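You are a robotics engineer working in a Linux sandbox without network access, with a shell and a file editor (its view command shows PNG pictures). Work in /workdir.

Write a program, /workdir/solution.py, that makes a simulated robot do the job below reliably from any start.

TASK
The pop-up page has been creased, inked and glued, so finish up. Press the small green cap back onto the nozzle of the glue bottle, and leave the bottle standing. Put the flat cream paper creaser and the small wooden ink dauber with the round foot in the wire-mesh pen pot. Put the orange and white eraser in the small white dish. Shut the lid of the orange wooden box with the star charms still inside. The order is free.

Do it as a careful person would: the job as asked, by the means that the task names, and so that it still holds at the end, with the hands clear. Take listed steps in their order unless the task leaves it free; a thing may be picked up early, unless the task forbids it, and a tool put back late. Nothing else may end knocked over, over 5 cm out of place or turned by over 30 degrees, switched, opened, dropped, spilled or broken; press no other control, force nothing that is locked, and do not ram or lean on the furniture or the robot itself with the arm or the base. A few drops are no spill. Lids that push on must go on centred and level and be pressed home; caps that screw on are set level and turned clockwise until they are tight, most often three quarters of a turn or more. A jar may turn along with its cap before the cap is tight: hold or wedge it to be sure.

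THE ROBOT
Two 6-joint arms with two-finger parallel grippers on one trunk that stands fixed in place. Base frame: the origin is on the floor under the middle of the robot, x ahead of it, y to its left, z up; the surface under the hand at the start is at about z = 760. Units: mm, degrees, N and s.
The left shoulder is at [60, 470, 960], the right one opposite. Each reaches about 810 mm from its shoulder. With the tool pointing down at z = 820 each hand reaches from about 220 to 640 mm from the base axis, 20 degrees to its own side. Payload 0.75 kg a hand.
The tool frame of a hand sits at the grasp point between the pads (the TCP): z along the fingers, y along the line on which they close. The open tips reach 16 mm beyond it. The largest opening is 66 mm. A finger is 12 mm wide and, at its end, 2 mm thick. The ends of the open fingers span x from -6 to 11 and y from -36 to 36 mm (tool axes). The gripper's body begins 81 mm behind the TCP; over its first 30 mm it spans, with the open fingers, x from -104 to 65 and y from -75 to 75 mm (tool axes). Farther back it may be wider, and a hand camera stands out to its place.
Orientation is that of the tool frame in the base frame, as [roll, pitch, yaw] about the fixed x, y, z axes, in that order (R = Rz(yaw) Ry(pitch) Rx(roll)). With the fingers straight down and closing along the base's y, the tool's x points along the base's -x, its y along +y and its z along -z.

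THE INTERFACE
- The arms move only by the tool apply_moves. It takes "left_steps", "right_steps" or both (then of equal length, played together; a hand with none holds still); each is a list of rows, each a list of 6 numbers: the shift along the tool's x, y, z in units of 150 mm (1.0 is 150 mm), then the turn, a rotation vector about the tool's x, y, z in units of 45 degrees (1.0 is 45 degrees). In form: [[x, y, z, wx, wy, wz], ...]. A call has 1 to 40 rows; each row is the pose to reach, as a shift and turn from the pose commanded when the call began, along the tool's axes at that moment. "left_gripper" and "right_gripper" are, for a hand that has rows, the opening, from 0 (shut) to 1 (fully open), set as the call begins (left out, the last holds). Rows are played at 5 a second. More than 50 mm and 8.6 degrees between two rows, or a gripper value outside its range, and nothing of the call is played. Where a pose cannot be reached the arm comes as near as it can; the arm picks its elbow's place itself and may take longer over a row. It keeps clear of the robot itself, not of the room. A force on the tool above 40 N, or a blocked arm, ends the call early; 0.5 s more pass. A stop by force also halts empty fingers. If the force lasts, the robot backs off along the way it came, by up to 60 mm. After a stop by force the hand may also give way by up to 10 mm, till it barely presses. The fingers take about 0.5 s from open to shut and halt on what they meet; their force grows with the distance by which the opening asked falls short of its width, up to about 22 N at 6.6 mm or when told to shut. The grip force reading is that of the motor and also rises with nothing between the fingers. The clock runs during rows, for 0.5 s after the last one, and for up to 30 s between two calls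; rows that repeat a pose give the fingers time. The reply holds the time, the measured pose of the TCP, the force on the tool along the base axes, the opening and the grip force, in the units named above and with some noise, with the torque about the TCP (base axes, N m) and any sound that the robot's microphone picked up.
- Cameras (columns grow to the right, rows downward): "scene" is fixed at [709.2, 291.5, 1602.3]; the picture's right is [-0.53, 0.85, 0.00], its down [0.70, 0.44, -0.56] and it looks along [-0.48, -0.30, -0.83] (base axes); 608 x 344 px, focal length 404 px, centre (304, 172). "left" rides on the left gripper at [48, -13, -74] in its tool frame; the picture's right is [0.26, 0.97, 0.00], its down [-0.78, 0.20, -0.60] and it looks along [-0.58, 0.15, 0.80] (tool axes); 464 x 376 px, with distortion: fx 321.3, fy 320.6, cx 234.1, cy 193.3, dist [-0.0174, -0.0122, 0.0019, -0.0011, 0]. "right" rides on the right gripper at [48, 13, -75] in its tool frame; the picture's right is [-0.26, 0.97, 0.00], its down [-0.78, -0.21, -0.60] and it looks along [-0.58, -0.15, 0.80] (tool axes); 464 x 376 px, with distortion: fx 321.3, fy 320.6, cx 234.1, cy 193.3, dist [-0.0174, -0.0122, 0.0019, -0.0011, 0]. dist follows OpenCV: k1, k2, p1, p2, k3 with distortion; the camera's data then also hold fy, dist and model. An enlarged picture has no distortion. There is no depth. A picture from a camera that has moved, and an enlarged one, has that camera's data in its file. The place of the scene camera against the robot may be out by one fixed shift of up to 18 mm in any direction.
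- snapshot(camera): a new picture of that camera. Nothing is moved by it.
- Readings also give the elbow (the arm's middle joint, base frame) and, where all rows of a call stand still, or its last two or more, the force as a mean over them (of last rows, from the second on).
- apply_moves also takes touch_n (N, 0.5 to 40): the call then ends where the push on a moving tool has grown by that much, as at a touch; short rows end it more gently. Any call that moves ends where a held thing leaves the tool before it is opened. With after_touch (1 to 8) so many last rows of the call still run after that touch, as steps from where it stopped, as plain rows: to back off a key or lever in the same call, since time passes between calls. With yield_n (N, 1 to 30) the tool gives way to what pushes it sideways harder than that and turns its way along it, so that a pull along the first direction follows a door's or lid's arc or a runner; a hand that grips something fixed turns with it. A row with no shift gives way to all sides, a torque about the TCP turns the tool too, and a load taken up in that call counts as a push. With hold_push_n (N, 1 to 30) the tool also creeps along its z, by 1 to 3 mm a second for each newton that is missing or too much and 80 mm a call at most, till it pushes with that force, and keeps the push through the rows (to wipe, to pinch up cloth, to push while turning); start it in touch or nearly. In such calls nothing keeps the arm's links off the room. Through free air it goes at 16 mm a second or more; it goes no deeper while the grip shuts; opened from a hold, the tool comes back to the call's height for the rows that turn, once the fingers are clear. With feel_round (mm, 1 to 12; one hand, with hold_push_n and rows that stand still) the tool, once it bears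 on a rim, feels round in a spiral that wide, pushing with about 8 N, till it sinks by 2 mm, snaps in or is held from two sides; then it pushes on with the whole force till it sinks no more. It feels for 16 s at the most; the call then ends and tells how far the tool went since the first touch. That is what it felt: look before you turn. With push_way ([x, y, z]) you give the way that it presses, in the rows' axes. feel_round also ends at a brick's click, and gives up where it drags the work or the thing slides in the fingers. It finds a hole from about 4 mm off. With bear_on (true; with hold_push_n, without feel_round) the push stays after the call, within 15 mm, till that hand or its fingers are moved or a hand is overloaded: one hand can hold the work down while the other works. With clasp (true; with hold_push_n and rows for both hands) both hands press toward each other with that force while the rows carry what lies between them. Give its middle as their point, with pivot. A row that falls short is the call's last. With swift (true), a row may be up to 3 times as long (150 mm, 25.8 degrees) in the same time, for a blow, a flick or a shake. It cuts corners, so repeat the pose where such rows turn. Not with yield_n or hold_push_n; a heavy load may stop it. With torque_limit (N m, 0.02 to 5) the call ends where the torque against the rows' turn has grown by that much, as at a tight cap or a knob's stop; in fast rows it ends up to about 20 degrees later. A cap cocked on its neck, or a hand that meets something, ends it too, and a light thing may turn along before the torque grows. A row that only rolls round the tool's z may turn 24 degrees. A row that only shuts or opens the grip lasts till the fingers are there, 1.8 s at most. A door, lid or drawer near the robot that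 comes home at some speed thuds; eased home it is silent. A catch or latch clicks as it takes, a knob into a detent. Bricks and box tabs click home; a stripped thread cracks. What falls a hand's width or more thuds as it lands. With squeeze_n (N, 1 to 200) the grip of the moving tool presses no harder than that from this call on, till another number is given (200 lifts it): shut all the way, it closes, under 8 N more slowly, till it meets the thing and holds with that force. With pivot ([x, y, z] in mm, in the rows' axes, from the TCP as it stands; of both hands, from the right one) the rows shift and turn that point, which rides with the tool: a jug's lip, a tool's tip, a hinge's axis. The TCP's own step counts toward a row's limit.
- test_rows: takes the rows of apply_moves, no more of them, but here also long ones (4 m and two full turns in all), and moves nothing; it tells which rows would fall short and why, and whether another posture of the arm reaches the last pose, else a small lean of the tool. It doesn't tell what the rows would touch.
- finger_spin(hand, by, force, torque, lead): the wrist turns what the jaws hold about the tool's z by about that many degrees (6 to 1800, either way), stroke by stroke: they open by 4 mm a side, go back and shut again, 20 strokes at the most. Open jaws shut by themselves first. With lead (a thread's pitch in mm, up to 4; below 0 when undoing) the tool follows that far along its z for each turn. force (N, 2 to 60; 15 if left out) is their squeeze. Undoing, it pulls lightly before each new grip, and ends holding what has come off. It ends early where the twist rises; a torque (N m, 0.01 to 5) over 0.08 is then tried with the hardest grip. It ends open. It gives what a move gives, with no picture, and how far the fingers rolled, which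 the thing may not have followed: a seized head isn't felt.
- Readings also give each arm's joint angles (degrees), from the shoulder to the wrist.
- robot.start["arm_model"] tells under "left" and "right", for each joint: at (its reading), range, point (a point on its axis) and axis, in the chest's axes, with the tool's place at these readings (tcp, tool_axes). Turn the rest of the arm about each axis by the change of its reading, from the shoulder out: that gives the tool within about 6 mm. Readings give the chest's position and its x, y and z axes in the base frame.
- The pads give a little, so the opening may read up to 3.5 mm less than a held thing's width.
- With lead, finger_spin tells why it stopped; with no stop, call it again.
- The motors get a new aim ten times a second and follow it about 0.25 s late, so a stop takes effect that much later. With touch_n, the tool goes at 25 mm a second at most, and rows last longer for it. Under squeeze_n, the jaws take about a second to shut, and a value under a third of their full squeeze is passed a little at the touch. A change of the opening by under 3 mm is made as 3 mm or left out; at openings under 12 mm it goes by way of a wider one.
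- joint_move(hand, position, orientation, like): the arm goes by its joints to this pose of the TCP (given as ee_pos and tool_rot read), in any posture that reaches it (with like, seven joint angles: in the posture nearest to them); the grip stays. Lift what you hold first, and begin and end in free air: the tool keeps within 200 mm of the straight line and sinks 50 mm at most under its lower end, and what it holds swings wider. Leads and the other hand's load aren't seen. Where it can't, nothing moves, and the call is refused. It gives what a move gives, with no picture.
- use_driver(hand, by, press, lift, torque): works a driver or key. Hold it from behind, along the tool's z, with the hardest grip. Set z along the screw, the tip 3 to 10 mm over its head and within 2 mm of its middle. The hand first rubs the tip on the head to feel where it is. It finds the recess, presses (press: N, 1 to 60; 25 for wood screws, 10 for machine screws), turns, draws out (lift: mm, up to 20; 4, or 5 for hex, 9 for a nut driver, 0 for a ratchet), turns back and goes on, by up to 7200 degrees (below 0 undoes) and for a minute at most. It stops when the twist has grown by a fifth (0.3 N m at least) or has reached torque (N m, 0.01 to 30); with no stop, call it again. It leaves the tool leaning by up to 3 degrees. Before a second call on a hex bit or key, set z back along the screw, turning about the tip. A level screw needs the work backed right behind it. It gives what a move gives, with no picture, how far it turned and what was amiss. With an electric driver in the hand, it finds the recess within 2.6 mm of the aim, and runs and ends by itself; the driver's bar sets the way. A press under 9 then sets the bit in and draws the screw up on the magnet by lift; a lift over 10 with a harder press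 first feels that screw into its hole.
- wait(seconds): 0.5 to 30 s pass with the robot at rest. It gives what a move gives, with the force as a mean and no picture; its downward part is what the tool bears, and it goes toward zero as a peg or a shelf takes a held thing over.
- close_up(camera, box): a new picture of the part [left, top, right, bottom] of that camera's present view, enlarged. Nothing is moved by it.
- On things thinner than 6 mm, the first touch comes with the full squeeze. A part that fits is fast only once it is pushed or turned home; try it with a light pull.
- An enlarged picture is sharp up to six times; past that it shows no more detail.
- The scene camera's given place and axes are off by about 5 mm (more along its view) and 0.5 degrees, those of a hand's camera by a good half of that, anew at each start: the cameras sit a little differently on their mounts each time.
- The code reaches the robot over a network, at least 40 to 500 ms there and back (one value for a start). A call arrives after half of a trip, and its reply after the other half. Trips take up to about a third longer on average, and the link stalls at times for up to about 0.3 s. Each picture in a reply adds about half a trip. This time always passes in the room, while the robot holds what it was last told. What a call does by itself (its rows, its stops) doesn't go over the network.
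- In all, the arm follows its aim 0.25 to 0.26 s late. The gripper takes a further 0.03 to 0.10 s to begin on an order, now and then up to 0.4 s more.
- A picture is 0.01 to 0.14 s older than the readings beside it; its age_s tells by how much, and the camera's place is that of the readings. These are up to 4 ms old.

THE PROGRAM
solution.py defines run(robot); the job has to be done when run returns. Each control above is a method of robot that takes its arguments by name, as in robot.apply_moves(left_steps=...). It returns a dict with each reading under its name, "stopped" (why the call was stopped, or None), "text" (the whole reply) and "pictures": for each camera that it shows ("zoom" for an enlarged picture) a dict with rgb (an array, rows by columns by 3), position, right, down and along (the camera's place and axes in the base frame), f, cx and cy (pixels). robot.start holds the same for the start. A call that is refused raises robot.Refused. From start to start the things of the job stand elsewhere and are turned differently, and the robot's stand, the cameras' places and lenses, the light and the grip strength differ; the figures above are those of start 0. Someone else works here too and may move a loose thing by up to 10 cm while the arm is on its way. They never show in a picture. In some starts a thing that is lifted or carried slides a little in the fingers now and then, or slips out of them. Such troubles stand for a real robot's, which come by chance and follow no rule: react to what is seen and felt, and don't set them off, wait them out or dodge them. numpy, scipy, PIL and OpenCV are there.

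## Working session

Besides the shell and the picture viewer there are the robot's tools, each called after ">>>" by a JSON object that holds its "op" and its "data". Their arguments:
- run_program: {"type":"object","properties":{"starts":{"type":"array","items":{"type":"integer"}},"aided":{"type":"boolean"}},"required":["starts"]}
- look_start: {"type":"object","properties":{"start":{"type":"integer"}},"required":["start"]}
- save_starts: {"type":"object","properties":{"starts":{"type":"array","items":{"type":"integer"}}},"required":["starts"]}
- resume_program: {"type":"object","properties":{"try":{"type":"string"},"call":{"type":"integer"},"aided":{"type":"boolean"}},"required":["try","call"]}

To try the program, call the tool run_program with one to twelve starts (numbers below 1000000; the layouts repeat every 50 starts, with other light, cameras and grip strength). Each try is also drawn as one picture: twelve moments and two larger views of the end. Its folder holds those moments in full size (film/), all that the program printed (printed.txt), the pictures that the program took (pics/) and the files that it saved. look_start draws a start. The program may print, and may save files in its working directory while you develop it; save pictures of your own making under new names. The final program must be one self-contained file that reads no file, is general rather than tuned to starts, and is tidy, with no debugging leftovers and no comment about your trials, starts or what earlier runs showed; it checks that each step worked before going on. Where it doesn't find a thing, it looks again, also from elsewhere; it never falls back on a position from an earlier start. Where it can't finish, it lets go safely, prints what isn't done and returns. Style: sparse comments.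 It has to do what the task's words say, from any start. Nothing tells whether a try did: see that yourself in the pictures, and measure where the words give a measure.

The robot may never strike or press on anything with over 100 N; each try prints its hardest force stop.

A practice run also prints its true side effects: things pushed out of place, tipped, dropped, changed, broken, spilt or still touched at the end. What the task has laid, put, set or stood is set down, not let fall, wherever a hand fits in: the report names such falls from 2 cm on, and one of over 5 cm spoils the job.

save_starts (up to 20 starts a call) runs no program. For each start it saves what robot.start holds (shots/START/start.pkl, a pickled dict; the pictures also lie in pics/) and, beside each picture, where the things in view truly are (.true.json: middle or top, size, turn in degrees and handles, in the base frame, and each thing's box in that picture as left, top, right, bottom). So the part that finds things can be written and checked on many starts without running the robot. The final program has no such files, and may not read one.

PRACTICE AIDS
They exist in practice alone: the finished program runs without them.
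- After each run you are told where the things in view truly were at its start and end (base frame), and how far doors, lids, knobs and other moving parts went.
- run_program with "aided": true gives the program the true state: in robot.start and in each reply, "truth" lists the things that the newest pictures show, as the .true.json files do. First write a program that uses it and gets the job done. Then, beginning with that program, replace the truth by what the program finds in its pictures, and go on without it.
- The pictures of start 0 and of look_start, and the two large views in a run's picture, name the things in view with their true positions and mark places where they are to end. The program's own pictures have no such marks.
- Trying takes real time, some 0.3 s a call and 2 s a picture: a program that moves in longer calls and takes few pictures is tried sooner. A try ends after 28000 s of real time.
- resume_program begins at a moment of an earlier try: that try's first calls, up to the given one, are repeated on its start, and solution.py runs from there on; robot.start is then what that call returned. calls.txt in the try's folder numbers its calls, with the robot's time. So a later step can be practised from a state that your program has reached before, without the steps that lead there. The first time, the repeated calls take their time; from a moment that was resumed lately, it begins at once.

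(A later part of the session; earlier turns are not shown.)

```bash
cd /workdir && cat src/10_geometry.py src/20_arm.py src/30_camera.py
```

```text
"""Tidies the craft table: caps the glue, puts the tools and the eraser away, shuts the box.

Lengths are in mm, angles in degrees, poses are 4 x 4 matrices (or stacks of them) in the base frame.
"""
import itertools
import re

import cv2
import numpy as np
from scipy.linalg import block_diag
from scipy.spatial.transform import Rotation

TABLE = 760.0
UP = np.array([0.0, 0.0, 1.0])


class Trouble(Exception):
    """A step did not go as planned and has to be begun anew."""


# ---------------------------------------------------------------- geometry

def shift(x=0.0, y=0.0, z=0.0):
    offset = np.stack(np.broadcast_arrays(x, y, z), -1)
    pose = np.tile(np.eye(4), offset.shape[:-1] + (1, 1))
    pose[..., :3, 3] = offset
    return pose


def turn(axis, angle):
    angle = np.radians(angle)
    i, j = {'x': (1, 2), 'y': (2, 0), 'z': (0, 1)}[axis]
    pose = np.tile(np.eye(4), np.shape(angle) + (1, 1))
    pose[..., i, i] = pose[..., j, j] = np.cos(angle)
    pose[..., j, i] = np.sin(angle)
    pose[..., i, j] = -np.sin(angle)
    return pose


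def make_pose(rotation, position):
    pose = shift(*np.transpose(position))
    pose[..., :3, :3] = rotation.as_matrix()
    return pose


def nudge(vector):
    """The pose of a shift and a rotation vector."""
    return make_pose(Rotation.from_rotvec(vector[..., 3:], degrees=True), vector[..., :3])


def as_vector(pose):
    return np.r_[pose[:3, 3], Rotation.from_matrix(pose[:3, :3]).as_rotvec(degrees=True)]


def inverse(pose):
    return np.linalg.inv(pose)


def place(pose):
    return pose[..., :3, 3]


def carry(pose, points):
    """Points (n, 3) as seen from outside the pose or each pose of a stack."""
    return points @ np.swapaxes(pose[..., :3, :3], -1, -2) + pose[..., None, :3, 3]


def norm(vectors):
    return np.linalg.norm(vectors, axis=-1)


def unit(vectors):
    return vectors / np.maximum(norm(vectors), 1e-9)[..., None]


def angle_between(a, b):
    return np.degrees(np.arccos(np.clip(np.sum(unit(a) * unit(b), -1), -1, 1)))


def grid(*axes):
    """All combinations of the values, as one flat array for each axis."""
    return [a.ravel().astype(float) for a in np.meshgrid(*axes, indexing='ij')]


def aim(heading, tilt=0.0):
    """The tool pointing down, then tilted toward the heading, which its camera also faces."""
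    return turn('z', heading) @ turn('y', 180.0 - np.asarray(tilt))


# ---------------------------------------------------------------- arms

OPENING = 66.0
SCATTER = np.array([0.08, 0.2, 0.15, 0.1, 0.1, 0.1])
STIFFNESS = np.array([43.0, 265, 227, 10, 37, 10])  # N m a radian


class Arm:
    """One arm. The motors read the joint angles less self.offsets; self.flaws bend the arm a little more."""

    def __init__(self, robot, side):
        self.robot, self.side = robot, side
        self.sign = 1 if side == 'left' else -1
        model = robot.start['arm_model'][side]
        points = np.array(model['point']) + robot.start['chest position']
        tool = make_pose(Rotation.from_matrix(np.transpose(model['tool_axes'])),
                         np.add(model['tcp'], robot.start['chest position']))
        self.shoulder = points[1]
        self.lengths = norm(np.diff([points[1], points[3], points[5], place(tool)], axis=0))
        self.motors = self.solve(tool)
        self.limits = self._limits(model)
        self.command, self.command_known = self.motors.copy(), False
        self.offsets, self.flaws = np.zeros(6), np.zeros(self.flaw_basis(self.motors).shape[1])
        self.camera = Camera(robot, self)
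        self.opening = OPENING
        self.reply, self.snapped = robot.start, False

    def _limits(self, model):
        joints = [0, 1, 3, 4, 5, 6]
        axes = [frame[:3, k] for frame, k in zip(self.frames(self.motors), (2, 1, 1, 0, 1, 0))]
        sense = np.sign(np.sum(axes * np.array(model['axis'])[joints], axis=1))
        ends = np.array(model['range'])[joints] - np.array(model['at'])[joints, None]
        limits = np.sort(self.motors[:, None] + sense[:, None] * ends) + [6, -6]
        # Keep off the stretched elbow and the straight wrist.
        limits[2, 0], limits[4, 0] = 24, 14
        return limits

    def frames(self, q):
        q = np.moveaxis(q, -1, 0)
        waist = shift(*self.shoulder) @ turn('z', q[0])
        upper = waist @ turn('y', q[1])
        elbow = upper @ shift(self.lengths[0]) @ turn('y', q[2])
        forearm = elbow @ turn('x', q[3])
        wrist = forearm @ shift(self.lengths[1]) @ turn('y', q[4])
        return waist, upper, elbow, forearm, wrist, wrist @ turn('x', q[5])

    def forward(self, q):
        return self.frames(q)[5] @ shift(self.lengths[2]) @ turn('y', 90)

    def solve(self, pose):
        a, b, c = self.lengths
        d = place(pose) - c * pose[..., :3, 2] - self.shoulder
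        waist = np.arctan2(d[..., 1], d[..., 0])
        elbow = np.arccos(np.clip((norm(d) ** 2 - a * a - b * b) / (2 * a * b), -1, 1))
        upper = -np.arctan2(d[..., 2], norm(d[..., :2])) - np.arctan2(b * np.sin(elbow), a + b * np.cos(elbow))
        m = turn('y', -np.degrees(upper + elbow)) @ turn('z', -np.degrees(waist)) @ pose @ turn('y', -90)
        return np.degrees(np.stack([waist, upper, elbow, np.arctan2(m[..., 1, 0], -m[..., 2, 0]),
                                    np.arccos(np.clip(m[..., 0, 0], -1, 1)),
                                    np.arctan2(m[..., 0, 1], m[..., 0, 2])], -1))

    def flaw_basis(self, q):
        """How likely faults of the links and gears shift and turn the tool, one in each column."""
        columns, tool = [], inverse(self.forward(q))
        for frame, angle in zip(tool @ self.frames(q), np.radians(q)):
            axes = frame[:3, :3]
            shifts = np.vstack([axes, np.zeros((3, 3))])
            turns = np.vstack([np.radians(np.cross(place(frame), axes.T)).T, axes])
            fault = np.hstack([0.5 * shifts, 0.15 * turns])
            columns += [fault, fault * np.sin(angle), fault * np.cos(angle)]
        return np.hstack(columns)

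    def flaw(self, q):
        return nudge(self.flaw_basis(q) @ self.flaws)

    def joints_for(self, pose):
        return self.solve(pose @ inverse(self.flaw(self.solve(pose))))

    def leeway(self, q):
        """Degrees left to the nearest joint limit."""
        motors = q - self.offsets
        return np.minimum(motors - self.limits[:, 0], self.limits[:, 1] - motors).min(-1)

    @property
    def joints(self):
        return self.motors + self.offsets

    @property
    def pose(self):
        return self.forward(self.joints) @ self.flaw(self.joints)

    @property
    def width(self):
        return self.reading('width')

    def reading(self, name):
        return np.array(self.reply[f'{self.side}_{name}'], float)

    def read(self, reply):
        self.reply = reply
        self.snapped |= bool(re.search('heard:.*snap', reply['text']))
        rotation = Rotation.from_euler('xyz', self.reading('tool_rot'), degrees=True)
        self.motors = self.solve(make_pose(rotation, self.reading('ee_pos')))

    def anchor(self):
        """Rows are steps from the commanded pose, which only a joint move makes known. Needs free air."""
        if not self.command_known:
            pose = self.forward(self.motors)
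            angles = Rotation.from_matrix(pose[:3, :3]).as_euler('xyz', degrees=True)
            self.command, self.command_known = self.motors.copy(), True
            self.read(self.robot.joint_move(hand=self.side, position=place(pose).tolist(), orientation=angles.tolist(),
                                            like=self.reading('joint angles').tolist()))

    def play(self, commands, **options):
        """Plays rows of motor angles. Returns why they were cut short, if they were."""
        commands = self._within_step_limits(commands)
        for first in range(0, len(commands), 40):
            part = np.array(commands[first:first + 40])
            steps = inverse(self.forward(self.command)) @ self.forward(part)
            rows = [(as_vector(step) / np.repeat([150, 45], 3)).tolist() for step in steps]
            reply = self.robot.apply_moves(**{f'{self.side}_steps': rows}, **options)
            self.read(reply)
            stopped = reply['stopped'] or ('out of reach' if 'approached as far as' in reply['text'] else None)
            if stopped:
                self.command, self.command_known = self.motors.copy(), False
                return stopped
            self.command = part[-1]
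        return None

    def _within_step_limits(self, commands):
        rows = []
        for before, row in zip([self.command, *commands], commands):
            step = as_vector(inverse(self.forward(before)) @ self.forward(row))
            rows.extend(subdivide(np.array([before, row]), int(max(norm(step[:3]) / 44, norm(step[3:]) / 7.6)) + 1)[1:])
        return rows

    def friction(self, q):
        """How far the command has to lead each joint to turn it backward, and forward."""
        reach = norm((place(self.frames(q)[4]) - self.shoulder)[:2])
        return (-np.array([0.13, 0.35 + reach / 230, 0.68, 0.17, 0.27, 0.17]),
                np.array([0.13, 0.0, 0.08, 0.15, 0.27, 0.17]))

    def follow(self, path, step=30.0, **options):
        """Moves through joint angles, leading each joint by the lag that its friction causes."""
        fine = subdivide(np.vstack([self.joints, path]), 40)
        poses = self.forward(fine)
        spans = np.maximum(norm(np.diff(place(poses), axis=0)) / step,
                           norm(np.diff(poses[:, :3, :3], axis=0).reshape(-1, 9)) / 0.15)
        progress = np.r_[0, np.cumsum(spans)]
        count = int(progress[-1]) + 1
        # The last rows of a long move are shorter, so that the arm does not overshoot.
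        marks = np.arange(1, count + 1) if count < 3 else np.r_[1:count, count - 0.4, count - 0.1, count]
        rows = np.stack([np.interp(marks * progress[-1] / count, progress, joint) for joint in fine.T], -1)
        lag, commands = self.command - self.motors, []
        for before, row in zip([self.joints, *rows], rows):
            lag = np.clip(lag + 25 * (row - before), *self.friction(row))
            commands.append(row - self.offsets + lag)
        return self.play(commands, **options)

    def line(self, target, start=None):
        """Joint angles along the straight way to the target."""
        start = self.pose if start is None else start
        way = as_vector(inverse(start) @ target)
        count = int(max(norm(way[:3]) / 10, norm(way[3:]) / 5)) + 1
        return np.array([self.joints_for(start @ nudge(way * k / count)) for k in range(1, count + 1)])

    def jacobian(self, point):
        """Millimetres by which a point of the tool moves for each degree of each joint."""
        points = carry(self.forward(self.joints + 0.01 * np.eye(7, 6)), point[None])[:, 0]
        return (points[:6] - points[6]).T / 0.01

    def settle(self, goal, point, slack, tries=6):
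        """Brings a point of the tool to within the slack of the goal, in each axis, as the readings tell.

        A joint that moves stops a little off its aim, so only as few joints move as are worth it.
        """
        for _ in range(tries):
            error, slopes = (goal - carry(self.pose, point[None])[0]) / slack, self.jacobian(point) / np.reshape(slack, (-1, 1))
            if norm(error) < 1:
                break
            choices = []
            for moving in itertools.product((0, 1), (0, 1), (0, 1), (0, 1), (0, 1), [0]):
                own = slopes * moving
                step = np.linalg.solve(own.T @ own + np.diag([0.1, 0.1, 0.1, 2, 2, 2]), own.T @ error)
                choices.append((error @ (error - own @ step) + np.sum((own * SCATTER) ** 2), step))
            wanted = min(choices, key=lambda choice: choice[0])[1]
            if not wanted.any():
                break
            lag, (backward, forward) = self.command - self.motors, self.friction(self.joints)
            lag = np.select([wanted > 0, wanted < 0], [np.maximum(lag, forward - 0.1), np.minimum(lag, backward + 0.1)], lag)
            self.play([self.motors + wanted + lag] * 2)

    def height(self, point):
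        return carry(self.pose, point[None])[0, 2]

    def sink(self, point, height):
        """Lowers a point of the tool with the shoulder alone, so that friction keeps the other joints in place."""
        depth = max(self.height(point) - height, 0)
        commands = np.tile(self.motors + np.mean(self.friction(self.joints), 0), (int(depth / 2.5) + 1, 1))
        commands[:, 1] = self.motors[1] - np.linspace(0, depth, len(commands) + 1)[1:] / self.jacobian(point)[2, 1]
        return self.play(commands)

    def press(self, pose, point, forces, enough=lambda: False):
        """Pushes a point of the tool down with each force in turn, keeps the soft joints from yielding sideways, and eases off."""
        lead = self.command - self.motors
        for force in [*forces, 0]:
            if force and enough():
                continue
            wanted = self.joints_for(shift(z=self.height(point) - carry(pose, point[None])[0, 2]) @ pose)
            lead += 0.6 * (wanted - self.joints)
            torques = -force * np.degrees(self.jacobian(point)[2]) / 1000
            if self.play([wanted - self.offsets + lead + np.degrees(torques / STIFFNESS)] * 2):
                break

    def grip(self, opening, rows=3, **options):
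        self.opening = float(np.clip(opening, 0, OPENING))
        self.play([self.command] * rows, **{f'{self.side}_gripper': self.opening / OPENING}, **options)


def subdivide(corners, parts):
    marks = np.linspace(0, len(corners) - 1, (len(corners) - 1) * parts + 1)
    return np.stack([np.interp(marks, np.arange(len(corners)), column) for column in corners.T], -1)


# ---------------------------------------------------------------- pictures

def camera_pose(picture):
    axes = np.transpose([picture['right'], picture['down'], picture['along']])
    return make_pose(Rotation.from_matrix(axes), picture['position'])


def blur(image, sigma):
    return cv2.GaussianBlur(image, (0, 0), sigma)


def masked_blur(image, mask, sigma):
    return blur(image * mask, sigma) / (blur(mask, sigma) + 1e-6)


class View:
    """A picture without distortion, and the pose of its camera."""

    def __init__(self, picture, camera):
        self.camera, self.rgb = camera, np.asarray(picture['rgb'])
        self.f, self.centre = picture['f'], np.array([picture['cx'], picture['cy']])
        self.size = np.array(self.rgb.shape[1::-1])
        self.pose = self.given_pose = camera_pose(picture)
        self.levels, self.cover = {}, None

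    def project(self, points):
        local = (points - place(self.pose)) @ self.pose[:3, :3]
        return self.centre + self.f * local[..., :2] / np.maximum(local[..., 2:], 1e-3)

    def depth(self, points):
        return (points - place(self.pose)) @ self.pose[:3, 2]

    def contains(self, pixels, margin=0):
        return np.all((pixels >= margin) & (pixels <= self.size - 1 - margin), -1)

    def rays(self, pixels):
        """Directions in the camera's own axes."""
        return unit(np.c_[pixels - self.centre, np.full(len(pixels), self.f)])


class Camera:
    """The scene camera, or the camera of an arm. self.error leads from its given place to its true one."""

    def __init__(self, robot, arm=None):
        self.robot, self.arm, self.name = robot, arm, arm.side if arm else 'scene'
        self.frame = View(robot.start['pictures'][self.name], self)
        self.given_mount = inverse(arm.forward(arm.motors)) @ self.frame.given_pose if arm else None
        self.error, self.wood = np.eye(4), None

    @property
    def mount(self):
        return self.given_mount @ self.error

    def true_pose(self, view):
        if self.arm is None:
            return view.given_pose @ self.error
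        joints = view.motors + self.arm.offsets
        return self.arm.forward(joints) @ self.arm.flaw(joints) @ self.mount

    def present_frame(self):
        """What the whole picture would cover now."""
        self.frame.pose = self.arm.pose @ self.mount if self.arm else self.true_pose(self.frame)
        return self.frame

    def shoot(self, pixel=None, zoom=1.0):
        half = self.frame.size / 2 / zoom
        middle = half if pixel is None else np.clip(pixel, half, self.frame.size - half)
        box = np.clip(np.r_[middle - half, middle + half], 0, np.tile(self.frame.size, 2))
        view = View(self.robot.close_up(camera=self.name, box=box.round(1).tolist())['pictures']['zoom'], self)
        if self.arm:
            view.motors = self.arm.motors = self.arm.solve(view.given_pose @ inverse(self.given_mount))
        view.pose = self.true_pose(view)
        return view

    def shoot_at(self, point, span):
        """A picture of about the span around the point, or of the part of the view that is nearest to it."""
        frame = self.present_frame()
        zoom = frame.size.min() * norm(point - place(frame.pose)) / (frame.f * span)
        return self.shoot(frame.project(point), np.clip(zoom, 1, 6))
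```

```bash
cd /workdir && cat src/50_things.py src/55_seeing.py
```

```text
# ---------------------------------------------------------------- things

class Part:
    """A convex piece of a thing as the cameras see it. A thing's origin is the middle of its foot."""

    def __init__(self, colour, points, opaque=True):
        self.colour, self.points, self.opaque = colour, np.array(points, float), opaque


def turned(colour, *profile, opaque=True):
    angles = np.radians(np.arange(0, 360, 10))
    return Part(colour, [(r * np.cos(a), r * np.sin(a), z) for r, z in profile for a in angles], opaque)


def slab(colour, half_outline, bottom, top):
    return Part(colour, [(x, side * y, z) for x, y in half_outline for side in (-1, 1) for z in (bottom, top)])


class Block:
    """A piece of a thing as the hands have to keep clear of it."""

    def __init__(self, low, high, pose=np.eye(4)):
        self.low, self.high, self.pose = np.float32(low), np.float32(high), pose

    def coordinates(self, points):
        return carry(inverse(self.pose), points)

    def distance(self, points):
        local = self.coordinates(points)
        beyond = np.maximum(self.low - local, local - self.high)
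        return norm(np.maximum(beyond, 0)) + np.minimum(beyond.max(-1), 0)

    def surface(self):
        return np.transpose(grid(*(np.linspace(a, b, int((b - a) / 14) + 2) for a, b in zip(self.low, self.high))))


class Ring(Block):
    def __init__(self, radii, heights):
        super().__init__([radii[0] or -radii[1], heights[0]], [radii[1], heights[1]])

    def coordinates(self, points):
        return np.c_[norm(points[:, :2]), points[:, 2]]

    def surface(self):
        angle, z = grid(np.radians(np.arange(0, 360, 45)), np.linspace(self.low[1], self.high[1], 3))
        return np.c_[self.high[0] * np.cos(angle), self.high[0] * np.sin(angle), z]


class Thing:
    """Grips lie on the line between two points, across which the thing is so wide. Rests are ways it may lie."""

    def __init__(self, name, parts, solids, grips=None, width=0.0, rests=()):
        self.name, self.parts, self.solids, self.width = name, parts, solids, width
        self.grips = None if grips is None else np.array(grips, float)
        self.rests = [self.resting(rest) for rest in (np.eye(4), *rests)]
        self.pose, self.rest, self.fit, self.loose = None, self.rests[0], 0.0, True

    @property
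    def points(self):
        return np.vstack([part.points for part in self.parts])

    @property
    def shaded_parts(self):
        """The parts as they look upright, or in the hand's shadow."""
        return [Part({'cream': 'dull', 'white': 'pale'}.get(part.colour, part.colour), part.points, part.opaque) for part in self.parts]

    @property
    def middle(self):
        return carry(self.pose, self.points).mean(0)

    @property
    def bottom(self):
        return self.pose[2, 3] - self.rest[2, 3]

    @property
    def size(self):
        return np.ptp(self.points, axis=0).max()

    def resting(self, orientation):
        """The pose so oriented with its middle over the origin and its lowest point at no height."""
        points = carry(orientation, np.vstack([solid.surface() for solid in self.solids]))
        return shift(*-(points.min(0) + points.max(0))[:2] / 2, -points[:, 2].min()) @ orientation

    def yaw_step(self, pose):
        """A turn that is just noticeable, or none where a round thing stands."""
        return 0.0 if isinstance(self.solids[0], Ring) and abs(pose[2, 2]) > 0.9 else min(600 / self.size, 15)


class Box(Thing):
    HINGE, LID = shift(35.5, 0, 28), slab('orange', [(-70, 50), (0, 50)], 0, 5)
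    SHUT = 8

    def __init__(self):
        super().__init__('box', [slab('orange', [(-35, 48), (-33, 50), (33, 50), (35, 48)], 0, 28)],
                         [Block([-35, -50, 0], [35, 50, 28])])
        self.set_lid(110)

    def set_lid(self, angle):
        lid, self.angle = self.HINGE @ turn('y', angle), angle
        self.parts[1:] = [Part('orange', carry(lid, self.LID.points))]
        self.solids[1:] = [Block([-72, -50, 0], [0, 50, 5], lid)]


def make_things():
    creaser = slab('cream', [(-74, 0.3), (-58, 6.5), (-35, 9), (-5, 10.1), (67.5, 10), (72.5, 7), (75, 3)], 3.5, 4.3)
    return [
        Thing('cap', [turned('green', (6.4, 0), (4.2, 20.3))], [Ring((0, 6.4), (0, 2)), Ring((0, 4.4), (2, 20.3))],
              [(0, 0, 11), (0, 0, 13)], 11, [turn('y', 96)]),
        Thing('bottle', [turned('pale', (17, 0), (19, 3), (19, 19)), turned('green', (19, 19), (19, 28.5)),
                         turned('pale', (19, 28.5), (19, 87.5)), turned('green', (19, 87.5), (19, 98.5)),
                         turned('pale', (19, 98.5), (19, 113), (12.7, 129)),
                         turned('green', (12.7, 129), (12.7, 141.3), (11.2, 142.8)), turned('pale', (4, 145), (1.4, 170))],
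              [Ring((0, 19), (0, 122)), Ring((0, 13), (122, 144)), Ring((0, 4), (144, 172))]),
        Thing('dauber', [turned('wooden', (6.5, 14), (11.7, 47), (11, 64)), turned('wooden', (11, 64), opaque=False),
                         turned('wooden', (16, 6), (16, 14)), turned('pale', (15.5, 0), (15.5, 6))],
              [Ring((0, 16), (0, 14)), Ring((0, 11.5), (14, 66))], [(0, 0, 54), (0, 0, 60)], 23, [turn('y', 95)]),
        Thing('pot', [turned('mesh', (41, 0), (41, 10), opaque=False), turned('mesh', (41, 10), opaque=False),
                      turned('mesh', (41, 98), opaque=False), turned('mesh', (38, 98), opaque=False)],
              [Ring((38, 41.5), (0, 98))]),
        Thing('dish', [turned('white', (33, 0), (49.5, 23), (49.5, 25))], [Ring((37, 43), (0, 13)), Ring((42, 50), (13, 25))]),
        Thing('eraser', [slab('orange', [(-29.5, 11.2), (8.5, 11.2)], 0, 12), slab('white', [(8.5, 10.5), (31, 10.5)], 0, 12)],
              [Block([-31, -11, 0], [31, 11, 12])], [(-10, 0, 6), (4, 0, 6)], 22, [turn('x', 90)]),
        Thing('creaser', [Part('cream', [*creaser.points, *slab('cream', [(-45, 2), (66, 3)], 1, 6).points])],
              [Block([-58, -10, 0], [75, 10, 6]), Block([-75, -3, 1], [-58, 3, 5])], [(-45, 0, 3), (62, 0, 3)], 20),
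        Box(),
    ]


# ---------------------------------------------------------------- seeing

# Lowest and highest tint of each colour, against the tint of the table's wood.
COLOURS = {
    'green': ([-2.0, -0.3, -2.0], [-0.3, 0.2, 0.1]),
    'orange': ([0.08, 0.18, -1.2], [1.0, 2.0, 0.1]),
    'white': ([-0.3, -0.32, -0.2], [-0.08, -0.09, 0.7]),
    'cream': ([-0.25, -0.2, 0.0], [-0.08, -0.06, 0.7]),
    'dull': ([-0.25, -0.2, -0.9], [-0.03, 0.02, 0.7]),
    'pale': ([-0.25, -0.3, -0.8], [-0.02, -0.03, 0.7]),
    'mesh': ([-0.4, -0.5, -0.8], [0.0, 0.0, 0.7]),
    'wooden': ([-0.06, -0.05, -0.8], [0.2, 0.22, 0.4]),
    'robot': ([-0.33, -0.6, -9.0], [0.05, 0.05, -1.1]),
}
COARSE, FINE = (3, 2), (1.2, 0.7, 0.4)
SEEN = 0.13


def likeness(tints, colours):
    low, high = np.moveaxis(np.array([COLOURS[colour] for colour in colours], np.float32), 1, 0)
    return np.clip(1 - (np.maximum(low - tints, tints - high) / np.float32([0.05, 0.05, 0.2])).max(-1), 0, 1)


def features(view, level):
    """Tints, and edges as vectors at twice their normal's angle, of the picture shrunk by the level's scale."""
    if level not in view.levels:
        scale = 2 ** (level / 2)
        image = blur(view.rgb.astype(np.float32), 0.7 * scale)
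        image = cv2.warpAffine(image, np.eye(2, 3) / scale, tuple((view.size / scale).astype(int).tolist()))
        tints = tint(image) - np.float32(view.camera.wood)
        weighted = tints * np.float32([1.5, 1.2, 1])
        dx, dy = cv2.Sobel(weighted, -1, 1, 0) / 8, cv2.Sobel(weighted, -1, 0, 1) / 8
        xx, yy, xy = (dx * dx).sum(2), (dy * dy).sum(2), (dx * dy).sum(2)
        strongest = cv2.dilate(xx + yy, np.ones((5, 5))) + 0.018 ** 2
        view.levels[level] = tints, np.dstack([xx - yy, 2 * xy]) / np.sqrt(strongest * (xx + yy + 0.018 ** 2))[..., None]
    return view.levels[level]


def sample(image, pixels, outside):
    return cv2.remap(image, pixels.astype(np.float32), None, cv2.INTER_LINEAR, borderValue=(outside,) * 3)


def mark_cover(views, things):
    """Notes in the pictures where the things may hide another, and how far away they are."""
    parts = [carry(thing.pose, part.points) for thing in things for part in thing.parts if part.opaque]
    for view in views:
        cover = np.full(view.size[::-1], 1e4, np.float32)
        for points in sorted(parts, key=lambda points: -view.depth(points).mean()):
            if view.depth(points).min() > 20:
                cv2.fillConvexPoly(cover, cv2.convexHull(view.project(points).astype(np.int32)), view.depth(points).mean())
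        view.cover = cv2.erode(cover, np.ones((5, 5)))


def outline(parts, pose, view, count):
    """About so many points along the parts' visible outlines, with their outward directions in the picture."""
    hulls = []
    for part in sorted(parts, key=lambda part: norm(carry(pose, part.points).mean(0) - place(view.pose))):
        pixels = view.project(carry(pose, part.points))
        ring = cv2.convexHull(pixels.astype(np.float32), returnPoints=False).ravel()
        sides = np.roll(pixels[ring], -1, 0) - pixels[ring]
        hulls.append((part, part.points[ring], pixels[ring], unit(sides[:, ::-1] * [1, -1]), np.r_[0, np.cumsum(norm(sides))]))
    spacing, found = sum(hull[-1][-1] for hull in hulls) / count, []
    for k, (part, corners, _, normals, lengths) in enumerate(hulls):
        marks = np.interp(np.arange(spacing / 2, lengths[-1], spacing), lengths, np.arange(len(lengths)))
        side, along = marks.astype(int), marks[:, None] % 1
        points = corners[side] * (1 - along) + np.roll(corners, -1, 0)[side] * along
        pixels, shown = view.project(carry(pose, points)), np.ones(len(points), bool)
        for nearer, _, its_pixels, its_normals, _ in hulls[:k]:
            if nearer.opaque:
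                shown &= np.sum((pixels[:, None] - its_pixels) * its_normals, -1).max(1) > 0.5
        found.append((points[shown], normals[side][shown], np.full(shown.sum(), part.colour)))
    return [np.concatenate(column) for column in zip(*found)]


def agreement(parts, poses, views, grain, count=60):
    """How well the outline at each of some similar poses fits edges about the grain wide, and in how many views it shows."""
    middle = poses[len(poses) // 2]
    centre, total, shown = carry(middle, parts[0].points).mean(0), np.zeros(len(poses)), np.zeros(len(poses))
    for view in views:
        depth = view.depth(centre)
        if depth < 50 or not view.contains(view.project(centre), -110 * view.f / depth):
            continue
        level = max(0, int(round(2 * np.log2(grain * view.f / depth))))
        tints, edges = features(view, level)
        points, normals, colours = outline(parts, middle, view, count)
        pixels = view.project(carry(poses, points)) / 2 ** (level / 2)
        inside = sample(tints, pixels - 1.5 * normals, -5)
        visible = (inside[..., 0] > -3) * (1 - likeness(inside, ['robot']))
        if view.cover is not None:
            visible *= sample(view.cover, pixels * 2 ** (level / 2), 1e4) > depth - 20
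        across = np.sum(sample(edges, pixels, 0) * np.c_[normals[:, 0] ** 2 - normals[:, 1] ** 2, 2 * normals.prod(1)], -1)
        total += np.mean(visible * likeness(inside, colours) * across, 1)
        shown += visible.mean(1)
    return total / (shown + 0.25), shown


def fit_of(parts, pose, views):
    return agreement(parts, pose[None], views, 1.0, 100)[0][0]


def visibility(parts, pose, views):
    return agreement(parts, pose[None], views, 3)[1][0]


def refine(parts, pose, views, plane=np.eye(4), yaw_step=0.0, grains=COARSE + FINE):
    """Shifts and turns the pose within the plane until the outline fits best. Returns the pose and its fit."""
    for grain in grains:
        centre = carry(pose, np.vstack([part.points for part in parts])).mean(0)
        frame = shift(*centre - place(plane)) @ plane
        x, y, yaw = grid(np.arange(-3, 4) / 2, np.arange(-3, 4) / 2, np.arange(-2, 3) / 2 if yaw_step else [0])
        poses = frame @ shift(x * grain, y * grain) @ turn('z', yaw * yaw_step * grain / 3) @ inverse(frame) @ pose
        pose = poses[agreement(parts, poses, views, grain, 100)[0].argmax()]
    return pose, fit_of(parts, pose, views)


def best(matches):
    return max(matches, key=lambda match: match[1], default=(None, 0.0))


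def match_load(thing, tool, in_hand, views):
    """The pose in the hand that fits the pictures best. A thing may slide, and turn, between the fingers."""
    parts, pinch = thing.shaded_parts, tool @ shift(*FINGERTIPS - [0, 0, 3]) @ turn('x', 90)
    last_known = inverse(pinch) @ tool @ in_hand
    reach, matches = min(thing.size / 3, 20), []
    step = min(250 / thing.size, 6)
    x, y = grid(*[np.linspace(-reach, reach, 2 * int(reach / 1.5) + 1)] * 2)
    for angle in step * np.arange(-int(25 / step), int(25 / step) + 1):
        poses = pinch @ shift(x, y) @ turn('z', angle) @ last_known
        fits = agreement(parts, poses, views, 2, 80)[0] - 0.003 * np.hypot(x, y) - 0.004 * abs(angle)
        matches.append((poses[fits.argmax()], fits.max(), angle))

    def judged(pose, yaw_step):
        pose, fit = refine(parts, pose, views, pinch, yaw_step, FINE)
        change = as_vector(inverse(pinch) @ pose @ inverse(last_known))
        return pose, fit - 0.003 * norm(change[:3]) - 0.004 * norm(change[3:]) - 0.03 * bool(yaw_step)

    matches.sort(key=lambda match: -match[1])
    pose, _ = best([(tool @ in_hand, max(fit_of(parts, tool @ in_hand, views) + 0.01, SEEN)), judged(tool @ in_hand, 0)]
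                   + [judged(pose, 2 * step * bool(angle)) for pose, _, angle in matches[:4]])
    return inverse(tool) @ pose


def has_colour(colour, points, views, share=0.3):
    """Which points have the colour in that share of the views that show them."""
    votes, shown = np.zeros(len(points)), np.zeros(len(points))
    for view in views:
        tints = sample(features(view, 2)[0], view.project(points)[None] / 2, -5)[0]
        visible = (tints[:, 0] > -3) * (1 - likeness(tints, ['robot']))
        votes, shown = votes + visible * likeness(tints, [colour]), shown + visible
    return votes > share * shown + 0.01


def search(thing, rest, views, low, high, height=TABLE):
    """The pose and fit of the best match for a thing that rests in the given way between two corners."""
    yaw_step, found = thing.yaw_step(rest), []
    spots = np.transpose(grid(np.arange(low[0], high[0], 4), np.arange(low[1], high[1], 4), [height]))
    if yaw_step:
        spots = spots[has_colour(thing.parts[0].colour, spots + UP * carry(rest, thing.parts[0].points)[:, 2].mean(), views)]
    cells = (spots[:, :2] - low) // (160 if yaw_step else 64) @ [1, 100]
    for cell in np.unique(cells):
        own = spots[cells == cell]
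        near = sorted((view for view in views if view.contains(view.project(own), 10).mean() > 0.3),
                      key=lambda view: norm(own.mean(0) - place(view.pose)) / view.f)
        for yaw in np.arange(0, 360, 2 * yaw_step) if yaw_step else [0]:
            poses = shift(*own.T) @ (turn('z', yaw) @ rest)
            fit, shown = agreement(thing.parts, poses, near[:4 if yaw_step else 8], 3, 24 if yaw_step else 40)
            fit *= shown / (shown + 0.7)
            found.append((fit.max(), poses[fit.argmax()]))
    found.sort(key=lambda pair: -pair[0])
    return best(refine(thing.parts, pose, views, yaw_step=yaw_step) for fit, pose in found[:6] if fit > 0.5 * found[0][0])
```

```bash
cd /workdir && cat src/60_planning.py src/62_goals.py
```

```text
# ---------------------------------------------------------------- planning

SAFE_HEIGHT = TABLE + 195
WRIST_REACH = 578.0
FINGERTIPS = np.array([3.5, 0.0, 16.0])
IMPOSSIBLE = 100.0
STANDOFF = 4


def hand_spheres(arm, opening):
    """Rows of x, y, z and radius that fill the gripper."""
    z = np.array([15.2, 12, 8, 3, -3, -10, -18, -27, -37, -48, -60, -70])
    knots = [-16, 0, 20, 40, 60]
    inner, outer = (16 - z) * 0.096, np.interp(-z, knots, [1.5, 7.5, 16, 24, 27.5])
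    back, front = np.interp(-z, knots, [-1.5, -6, -14, -21, -27]), np.interp(-z, knots, [8.5, 11, 15, 19, 29])
    radius = (outer - inner) / 2
    fingers = [np.c_[x, side * (opening / 2 + inner + radius), z, radius]
               for side in (-1, 1) for x in (back + radius, (back + front) / 2, front - radius)]
    body = [grid([-5, 5], np.linspace(-62, 62, 7), [-92], [18]), grid([-92, -70, -45], [-7, 7], [-121], [23]),
            grid([30, 42, 54], [-13 * arm.sign], [-87], [16]), grid([0], [0], [-115, -140, -170, -200], [37])]
    return np.vstack(fingers + [np.transpose(spheres) for spheres in body])


def thing_spheres(thing):
    points = np.vstack([solid.surface() for solid in thing.solids])
    return np.c_[points, np.zeros(len(points))]


def lowest(poses, spheres):
    return (carry(poses, spheres[:, :3])[..., 2] - spheres[:, 3]).min(-1)


def set_on(poses, spheres, height):
    return shift(z=height - lowest(poses, spheres)) @ poses


def moved(poses, offsets):
    return shift(*np.moveaxis(offsets, -1, 0)) @ poses


def tilt_of(poses):
    return angle_between(poses[..., :3, 2], -UP)


def lifted(arm, poses, bottom):
    """Poses raised until their bottom is above everything on the table, and drawn in as far as the reach needs."""
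    poses = shift(z=np.maximum(SAFE_HEIGHT - bottom, 0)) @ poses
    wrist = place(poses) - arm.lengths[2] * poses[..., :3, 2] - arm.shoulder
    level = wrist * [1, 1, 0]
    too_far = norm(level) - np.sqrt(np.maximum(WRIST_REACH ** 2 - wrist[..., 2] ** 2, 0))
    return moved(poses, -unit(level) * np.maximum(too_far, 0)[..., None])


def way_out(arm, contact, step, bottom):
    """Rows of poses from each contact, along its step to the standoff, and on to a safe height."""
    standoff = moved(contact, step)
    onward = place(lifted(arm, standoff, bottom + step[..., 2])) - place(standoff)
    return np.stack([moved(contact, step * share) for share in (0, 0.2, 0.45, 0.7)]
                    + [moved(standoff, onward * share) for share in (0, 0.25, 0.5, 1)], -3)


def gap_to(thing, centres, radii):
    """For each row of spheres, the smallest distance to the thing, up to 25 mm."""
    extent, gaps = carry(thing.pose, thing_spheres(thing)[:, :3]), np.full(centres.shape[:2], 25.0)
    near = np.ones(gaps.shape, bool)
    for k in range(3):
        near &= (centres[..., k] + radii > extent[:, k].min() - 20) & (centres[..., k] - radii < extent[:, k].max() + 20)
    local = carry(inverse(thing.pose), centres[near])
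    gaps[near] = np.min([solid.distance(local) for solid in thing.solids], 0) - np.broadcast_to(radii, near.shape)[near]
    return gaps.min(1)


def excess(value, unit_excess):
    return (np.maximum(value, 0) / unit_excess) ** 2


def shortfall(value, wanted, needed):
    return 10 * excess(wanted - value, wanted - needed) + IMPOSSIBLE * (value < needed)


def risk(arm, ways, opening, obstacles, load=None):
    """The cost of passing near obstacles and joint limits on each way, a row of poses.

    The load is a thing with its pose in the hand, for each way.
    """
    joints = arm.solve(ways)
    leeway = arm.leeway(joints).min(1) - np.maximum(np.abs(np.diff(joints, axis=1)).max((1, 2)) - 45, 0)
    fit = leeway >= 0
    cost = shortfall(leeway, 9, 0) + excess(48 - joints[:, 0, 2], 9) + 10 * IMPOSSIBLE * ~fit
    if fit.any():
        hand, frames = hand_spheres(arm, opening), arm.frames(joints[fit])
        elbow, wrist = place(frames[2])[..., None, :], place(frames[4])[..., None, :]
        centres = [carry(ways[fit], hand[:, :3]), wrist + (elbow - wrist) * np.linspace(0.15, 1, 6)[:, None]]
        radii = [hand[:, 3], np.full(6, 40)]
        cost[fit] += shortfall(lowest(ways[fit], hand[hand[:, 2] < -30]).min(1) - TABLE, 15, 3)
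        if load:
            points = thing_spheres(load[0])
            centres.append(carry(ways[fit] @ np.broadcast_to(load[1], ways[:, 0].shape)[fit][:, None], points[:, :3]))
            radii.append(points[:, 3] - 2)
        centres = np.concatenate(centres, 2).reshape(fit.sum(), -1, 3).astype(np.float32)
        radii = np.tile(np.concatenate(radii), ways.shape[1]).astype(np.float32)
        for thing in obstacles:
            cost[fit] += shortfall(gap_to(thing, centres, radii), 14, 1.5)
    return cost


def blindness(arm, tools, points, scene):
    """The cost of seeing each point from straight above, past the gripper, or from one side only."""
    own, other = place(tools @ arm.camera.mount) - points, unit(place(scene.present_frame().pose) - points)
    body = hand_spheres(arm, 20)
    body = body[body[:, 2] < -15]
    offsets = carry(tools, body[:, :3]) - points[:, None]
    gap = (norm(np.cross(offsets, other[:, None])) - body[:, 3] + 99 * (np.sum(offsets * other[:, None], -1) < 0)).min(1)
    return excess(38 - angle_between(own, UP), 8) + np.minimum(excess(10 - gap, 5), 8) + excess(45 - angle_between(own, other), 12)


def optimise(cost, low, high, random=np.random.default_rng(0)):
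    """The cheapest row of numbers found between the bounds, and its cost."""
    tried, spans = random.uniform(low, high, (2500, len(low))), np.subtract(high, low)
    costs = np.concatenate([cost(part) for part in np.split(tried, 10)])
    for spread in 0.25 * 0.75 ** np.arange(10):
        parents = tried[random.choice(np.argsort(costs)[:40], 250)]
        children = np.clip(parents + random.normal(0, spread * spans, parents.shape) * (random.random(parents.shape) < 0.5), low, high)
        tried, costs = np.vstack([tried, children]), np.r_[costs, cost(children)]
    return tried[costs.argmin()], costs.min()


class Grasps:
    """Pinches across a thing, by heading, tilt, sideways lean and place along the thing."""

    LOW, HIGH = [-180, -60, -8, 0], [180, 60, 8, 1]

    def __init__(self, arm, thing, world):
        self.arm, self.thing, self.world = arm, thing, world
        self.opening = thing.width + 20

    def poses(self, numbers):
        heading, tilt, lean, along = numbers.T
        start, end = carry(self.thing.pose, self.thing.grips)
        axis = unit(end - start)
        if abs(axis[2]) < 0.7:
            heading = np.degrees(np.arctan2(axis[1], axis[0])) + 180 * (heading > 0)
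        tool = aim(heading, tilt) @ turn('x', lean) @ shift(*[0, 0, 3] - FINGERTIPS)
        tool = moved(tool, start + along[:, None] * (end - start))
        floor = lowest(self.thing.pose, thing_spheres(self.thing)) + 0.5
        return shift(z=np.maximum(floor - lowest(tool, hand_spheres(self.arm, self.thing.width)), 0)) @ tool

    def ways(self, numbers):
        poses = self.poses(numbers)
        return way_out(self.arm, poses, -55 * poses[..., :3, 2], lowest(poses, hand_spheres(self.arm, self.opening)))

    def cost(self, numbers):
        ways = self.ways(numbers)
        load = self.thing, inverse(ways[:, 0]) @ self.thing.pose
        return (risk(self.arm, ways, self.opening, self.world.obstacles(self.thing), load)
                + (numbers[:, 1] / 25) ** 2 + (numbers[:, 2] / 2.5) ** 2)


class Poke:
    """The lowest edge of the shut fingertips bears on the top of a thing, by heading and tilt."""

    LOW, HIGH = [-180, -40], [180, 40]
    DEPTH = 20.0

    def __init__(self, arm, thing, height, world):
        self.arm, self.thing, self.height, self.world = arm, thing, height, world

    @staticmethod
    def edge(tilt):
        return FINGERTIPS + np.multiply.outer(np.clip(tilt / 2, -5, 5), [1, 0, 0])

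    def ways(self, numbers):
        heading, tilt = numbers.T
        top = place(self.thing.pose) + self.height * UP
        poses = shift(*top) @ aim(heading, tilt) @ shift(*-self.edge(tilt).T)
        return way_out(self.arm, poses, np.tile(self.DEPTH * UP, (len(poses), 1)), top[2])

    def cost(self, numbers):
        return risk(self.arm, self.ways(numbers)[:, STANDOFF - 1:], 0, self.world.obstacles()) + (numbers[:, 1] / 15) ** 2


class LidStroke:
    """The shut fingertips sweep the lid from behind, by heading, tilt and place along the lid's edge."""

    LOW, HIGH = [-180, -45, -30], [180, 45, 30]

    def __init__(self, arm, box, world):
        self.arm, self.box, self.world = arm, box, world

    def arcs(self, numbers):
        """Rows of poses from the shut lid to behind the open one."""
        heading, tilt, along = numbers.T
        angles = np.linspace(0, self.box.angle + 10, 10)
        tips = carry(self.box.pose @ shift(y=along), place(Box.HINGE @ turn('y', angles) @ shift(-57, 0, 6.5 + 0.1 * angles)))
        return moved((aim(heading, tilt) @ shift(*-FINGERTIPS))[:, None], tips + UP * np.maximum(angles - 90, 0)[:, None] / 4)

    def ways(self, numbers):
        poses = self.arcs(numbers)[:, -1]
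        return way_out(self.arm, poses, -55 * poses[..., :3, 2], lowest(poses, hand_spheres(self.arm, 0)))

    def cost(self, numbers):
        return (risk(self.arm, self.arcs(numbers), 0, self.world.obstacles(self.box))
                + risk(self.arm, self.ways(numbers), 0, self.world.obstacles()) + (numbers[:, 1] / 10) ** 2 + (numbers[:, 2] / 12) ** 2)


# ---------------------------------------------------------------- where things go

class Goal:
    """Places for a thing. A subclass gives the bounds of its numbers, and the thing's poses with their costs."""

    DEPTH, RELEASE, CARE = 40.0, 12.0, 0.2
    VIEW = 15, 140, 0  # height, span and slant of the look that checks the result

    def __init__(self, thing, target, world):
        self.thing, self.target, self.world, self.done = thing, target, world, False

    def direction(self, poses):
        return np.broadcast_to(UP, place(poses).shape)

    def obstacles(self):
        return self.world.obstacles(self.thing)

    def ways(self, arm, numbers, in_hand):
        poses = self.poses(numbers)[0]
        tools = poses @ inverse(in_hand)
        bottom = np.minimum(lowest(tools, hand_spheres(arm, self.thing.width)), lowest(poses, thing_spheres(self.thing)))
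        return way_out(arm, tools, self.DEPTH * self.direction(poses), bottom)

    def cost(self, arm, numbers, in_hand):
        ways = self.ways(arm, numbers, in_hand)
        standoff = ways[:, STANDOFF]
        return (risk(arm, ways, self.thing.width + self.RELEASE, self.obstacles(), (self.thing, in_hand))
                + self.CARE * blindness(arm, standoff, place(standoff @ in_hand), self.world.scene)
                + self.poses(numbers)[1] + (tilt_of(standoff) / 30) ** 2)

    def insert(self, arm, way):
        arm.arrive(way[STANDOFF], 2, 5)
        arm.along(way[STANDOFF - 1:0:-1], 10)
        arm.arrive(way[1], 2, 4)
        arm.along(way[:1], 5)

    def coloured_area(self, colour, radius, heights, views):
        """The most square millimetres of the colour in one level over the target."""
        x, y = grid(*[np.arange(-radius, radius, 2)] * 2)
        disc = np.c_[x, y, 0 * x][np.hypot(x, y) < radius] + place(self.target.pose)
        return 4 * max(has_colour(colour, disc + UP * height, views, 0.7).sum() for height in heights)


class InDish(Goal):
    LOW, HIGH = [-180, -25], [180, 25]
    FLOOR = 5.0

    def poses(self, numbers):
        yaw, pitch = numbers.T
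        poses = shift(*place(self.target.pose)) @ turn('z', yaw) @ turn('y', pitch) @ self.thing.rest
        return set_on(poses, thing_spheres(self.thing), self.target.pose[2, 3] + self.FLOOR + 1.5), (pitch / 6) ** 2

    def reached(self, views):
        self.thing.pose = shift(z=self.FLOOR) @ self.target.pose
        return self.coloured_area('orange', 44, [10, 16, 22], views) > 200


class StandingInPot(Goal):
    LOW, HIGH = [-180, -10, -20, -20, 1], [180, 10, 20, 20, 12]
    DEPTH, RELEASE, FLOOR = 112.0, 5.0, 4.0
    VIEW = 50, 160, 0

    def poses(self, numbers):
        yaw, lean, x, y, drop = numbers.T
        poses = shift(x, y) @ shift(*place(self.target.pose)) @ turn('z', yaw) @ turn('y', lean)
        return set_on(poses, thing_spheres(self.thing), self.target.pose[2, 3] + self.FLOOR + drop), (lean / 3) ** 2 + (drop / 4) ** 2

    def reached(self, views):
        floor = place(self.target.pose) + self.FLOOR * UP
        self.thing.pose = best([(shift(*floor), SEEN), search(self.thing, np.eye(4), views[:1], floor[:2] - 24, floor[:2] + 25, floor[2])])[0]
        return self.coloured_area('wooden', 32, [self.FLOOR], views[:1]) > 300


class LeaningInPot(Goal):
    LOW, HIGH = [-180, -25, -32, -32, -1], [180, 25, 32, 32, 1]
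    DEPTH, FLOOR = 120.0, 4.0
    VIEW = 70, 160, 0

    def direction(self, poses):
        return poses[..., :3, 0] * np.sign(poses[..., 2:3, 0])

    def poses(self, numbers):
        yaw, lean, x, y, end = numbers.T
        end = np.where(end > 0, 1, -1)
        poses = shift(x, y) @ shift(*place(self.target.pose)) @ turn('z', yaw) @ turn('y', lean - 90 * end) @ shift(75 * end, 0, -3)
        return set_on(poses, thing_spheres(self.thing), self.target.pose[2, 3] + self.FLOOR + 3), 5.0 * (end < 0)

    def reached(self, views):
        """Seen from above, a thing that leans in the pot hides a stretch of the grey rim."""
        heading, radius = grid(np.arange(0, 360, 2), np.arange(37, 43, 0.7))
        rim = place(self.target.pose @ turn('z', heading) @ shift(radius, 0, 98))
        tints = sample(features(views[0], 0)[0], views[0].project(rim)[None], -5)
        warmth = tints[0, :, :2].sum(1).reshape(180, -1).min(1)
        self.thing.pose = self.target.pose @ turn('z', 2.0 * warmth.argmax()) @ shift(-35, 0, self.FLOOR) @ turn('y', -54) @ shift(75)
        return np.sum(warmth > np.median(warmth) + 0.085) > 2


class OnNozzle(Goal):
    LOW, HIGH = [-180], [180]
    DEPTH, CARE, SEAT = 32.0, 1.0, 152.0
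    VIEW = 150, 110, 45

    def poses(self, numbers):
        return shift(*place(self.target.pose) + self.SEAT * UP) @ turn('z', numbers[:, 0]), 0.0

    def obstacles(self):
        return self.world.obstacles(self.thing, self.target)

    def insert(self, arm, way):
        arm.press_home(way[0], place(arm.in_hand), self.DEPTH, 14)

    def reached(self, views):
        self.thing.pose, fit = refine(self.thing.parts, self.poses(np.zeros((1, 1)))[0][0], views)
        return fit > 2 * SEEN


class Aside(Goal):
    """A free spot between the arms, from which the thing can be taken anew."""

    LOW, HIGH = [-180, 0, -330], [180, 1, 330]

    def __init__(self, thing, world):
        super().__init__(thing, None, world)

    def poses(self, numbers):
        yaw, x, y = numbers.T
        x = np.interp(x, [0, 1], self.world.bare + [self.thing.size / 2 + 20, -30])
        return shift(x, y, TABLE + 1) @ turn('z', yaw) @ self.thing.rests[0], ((x - 330) / 60) ** 2 + (y / 70) ** 2
```

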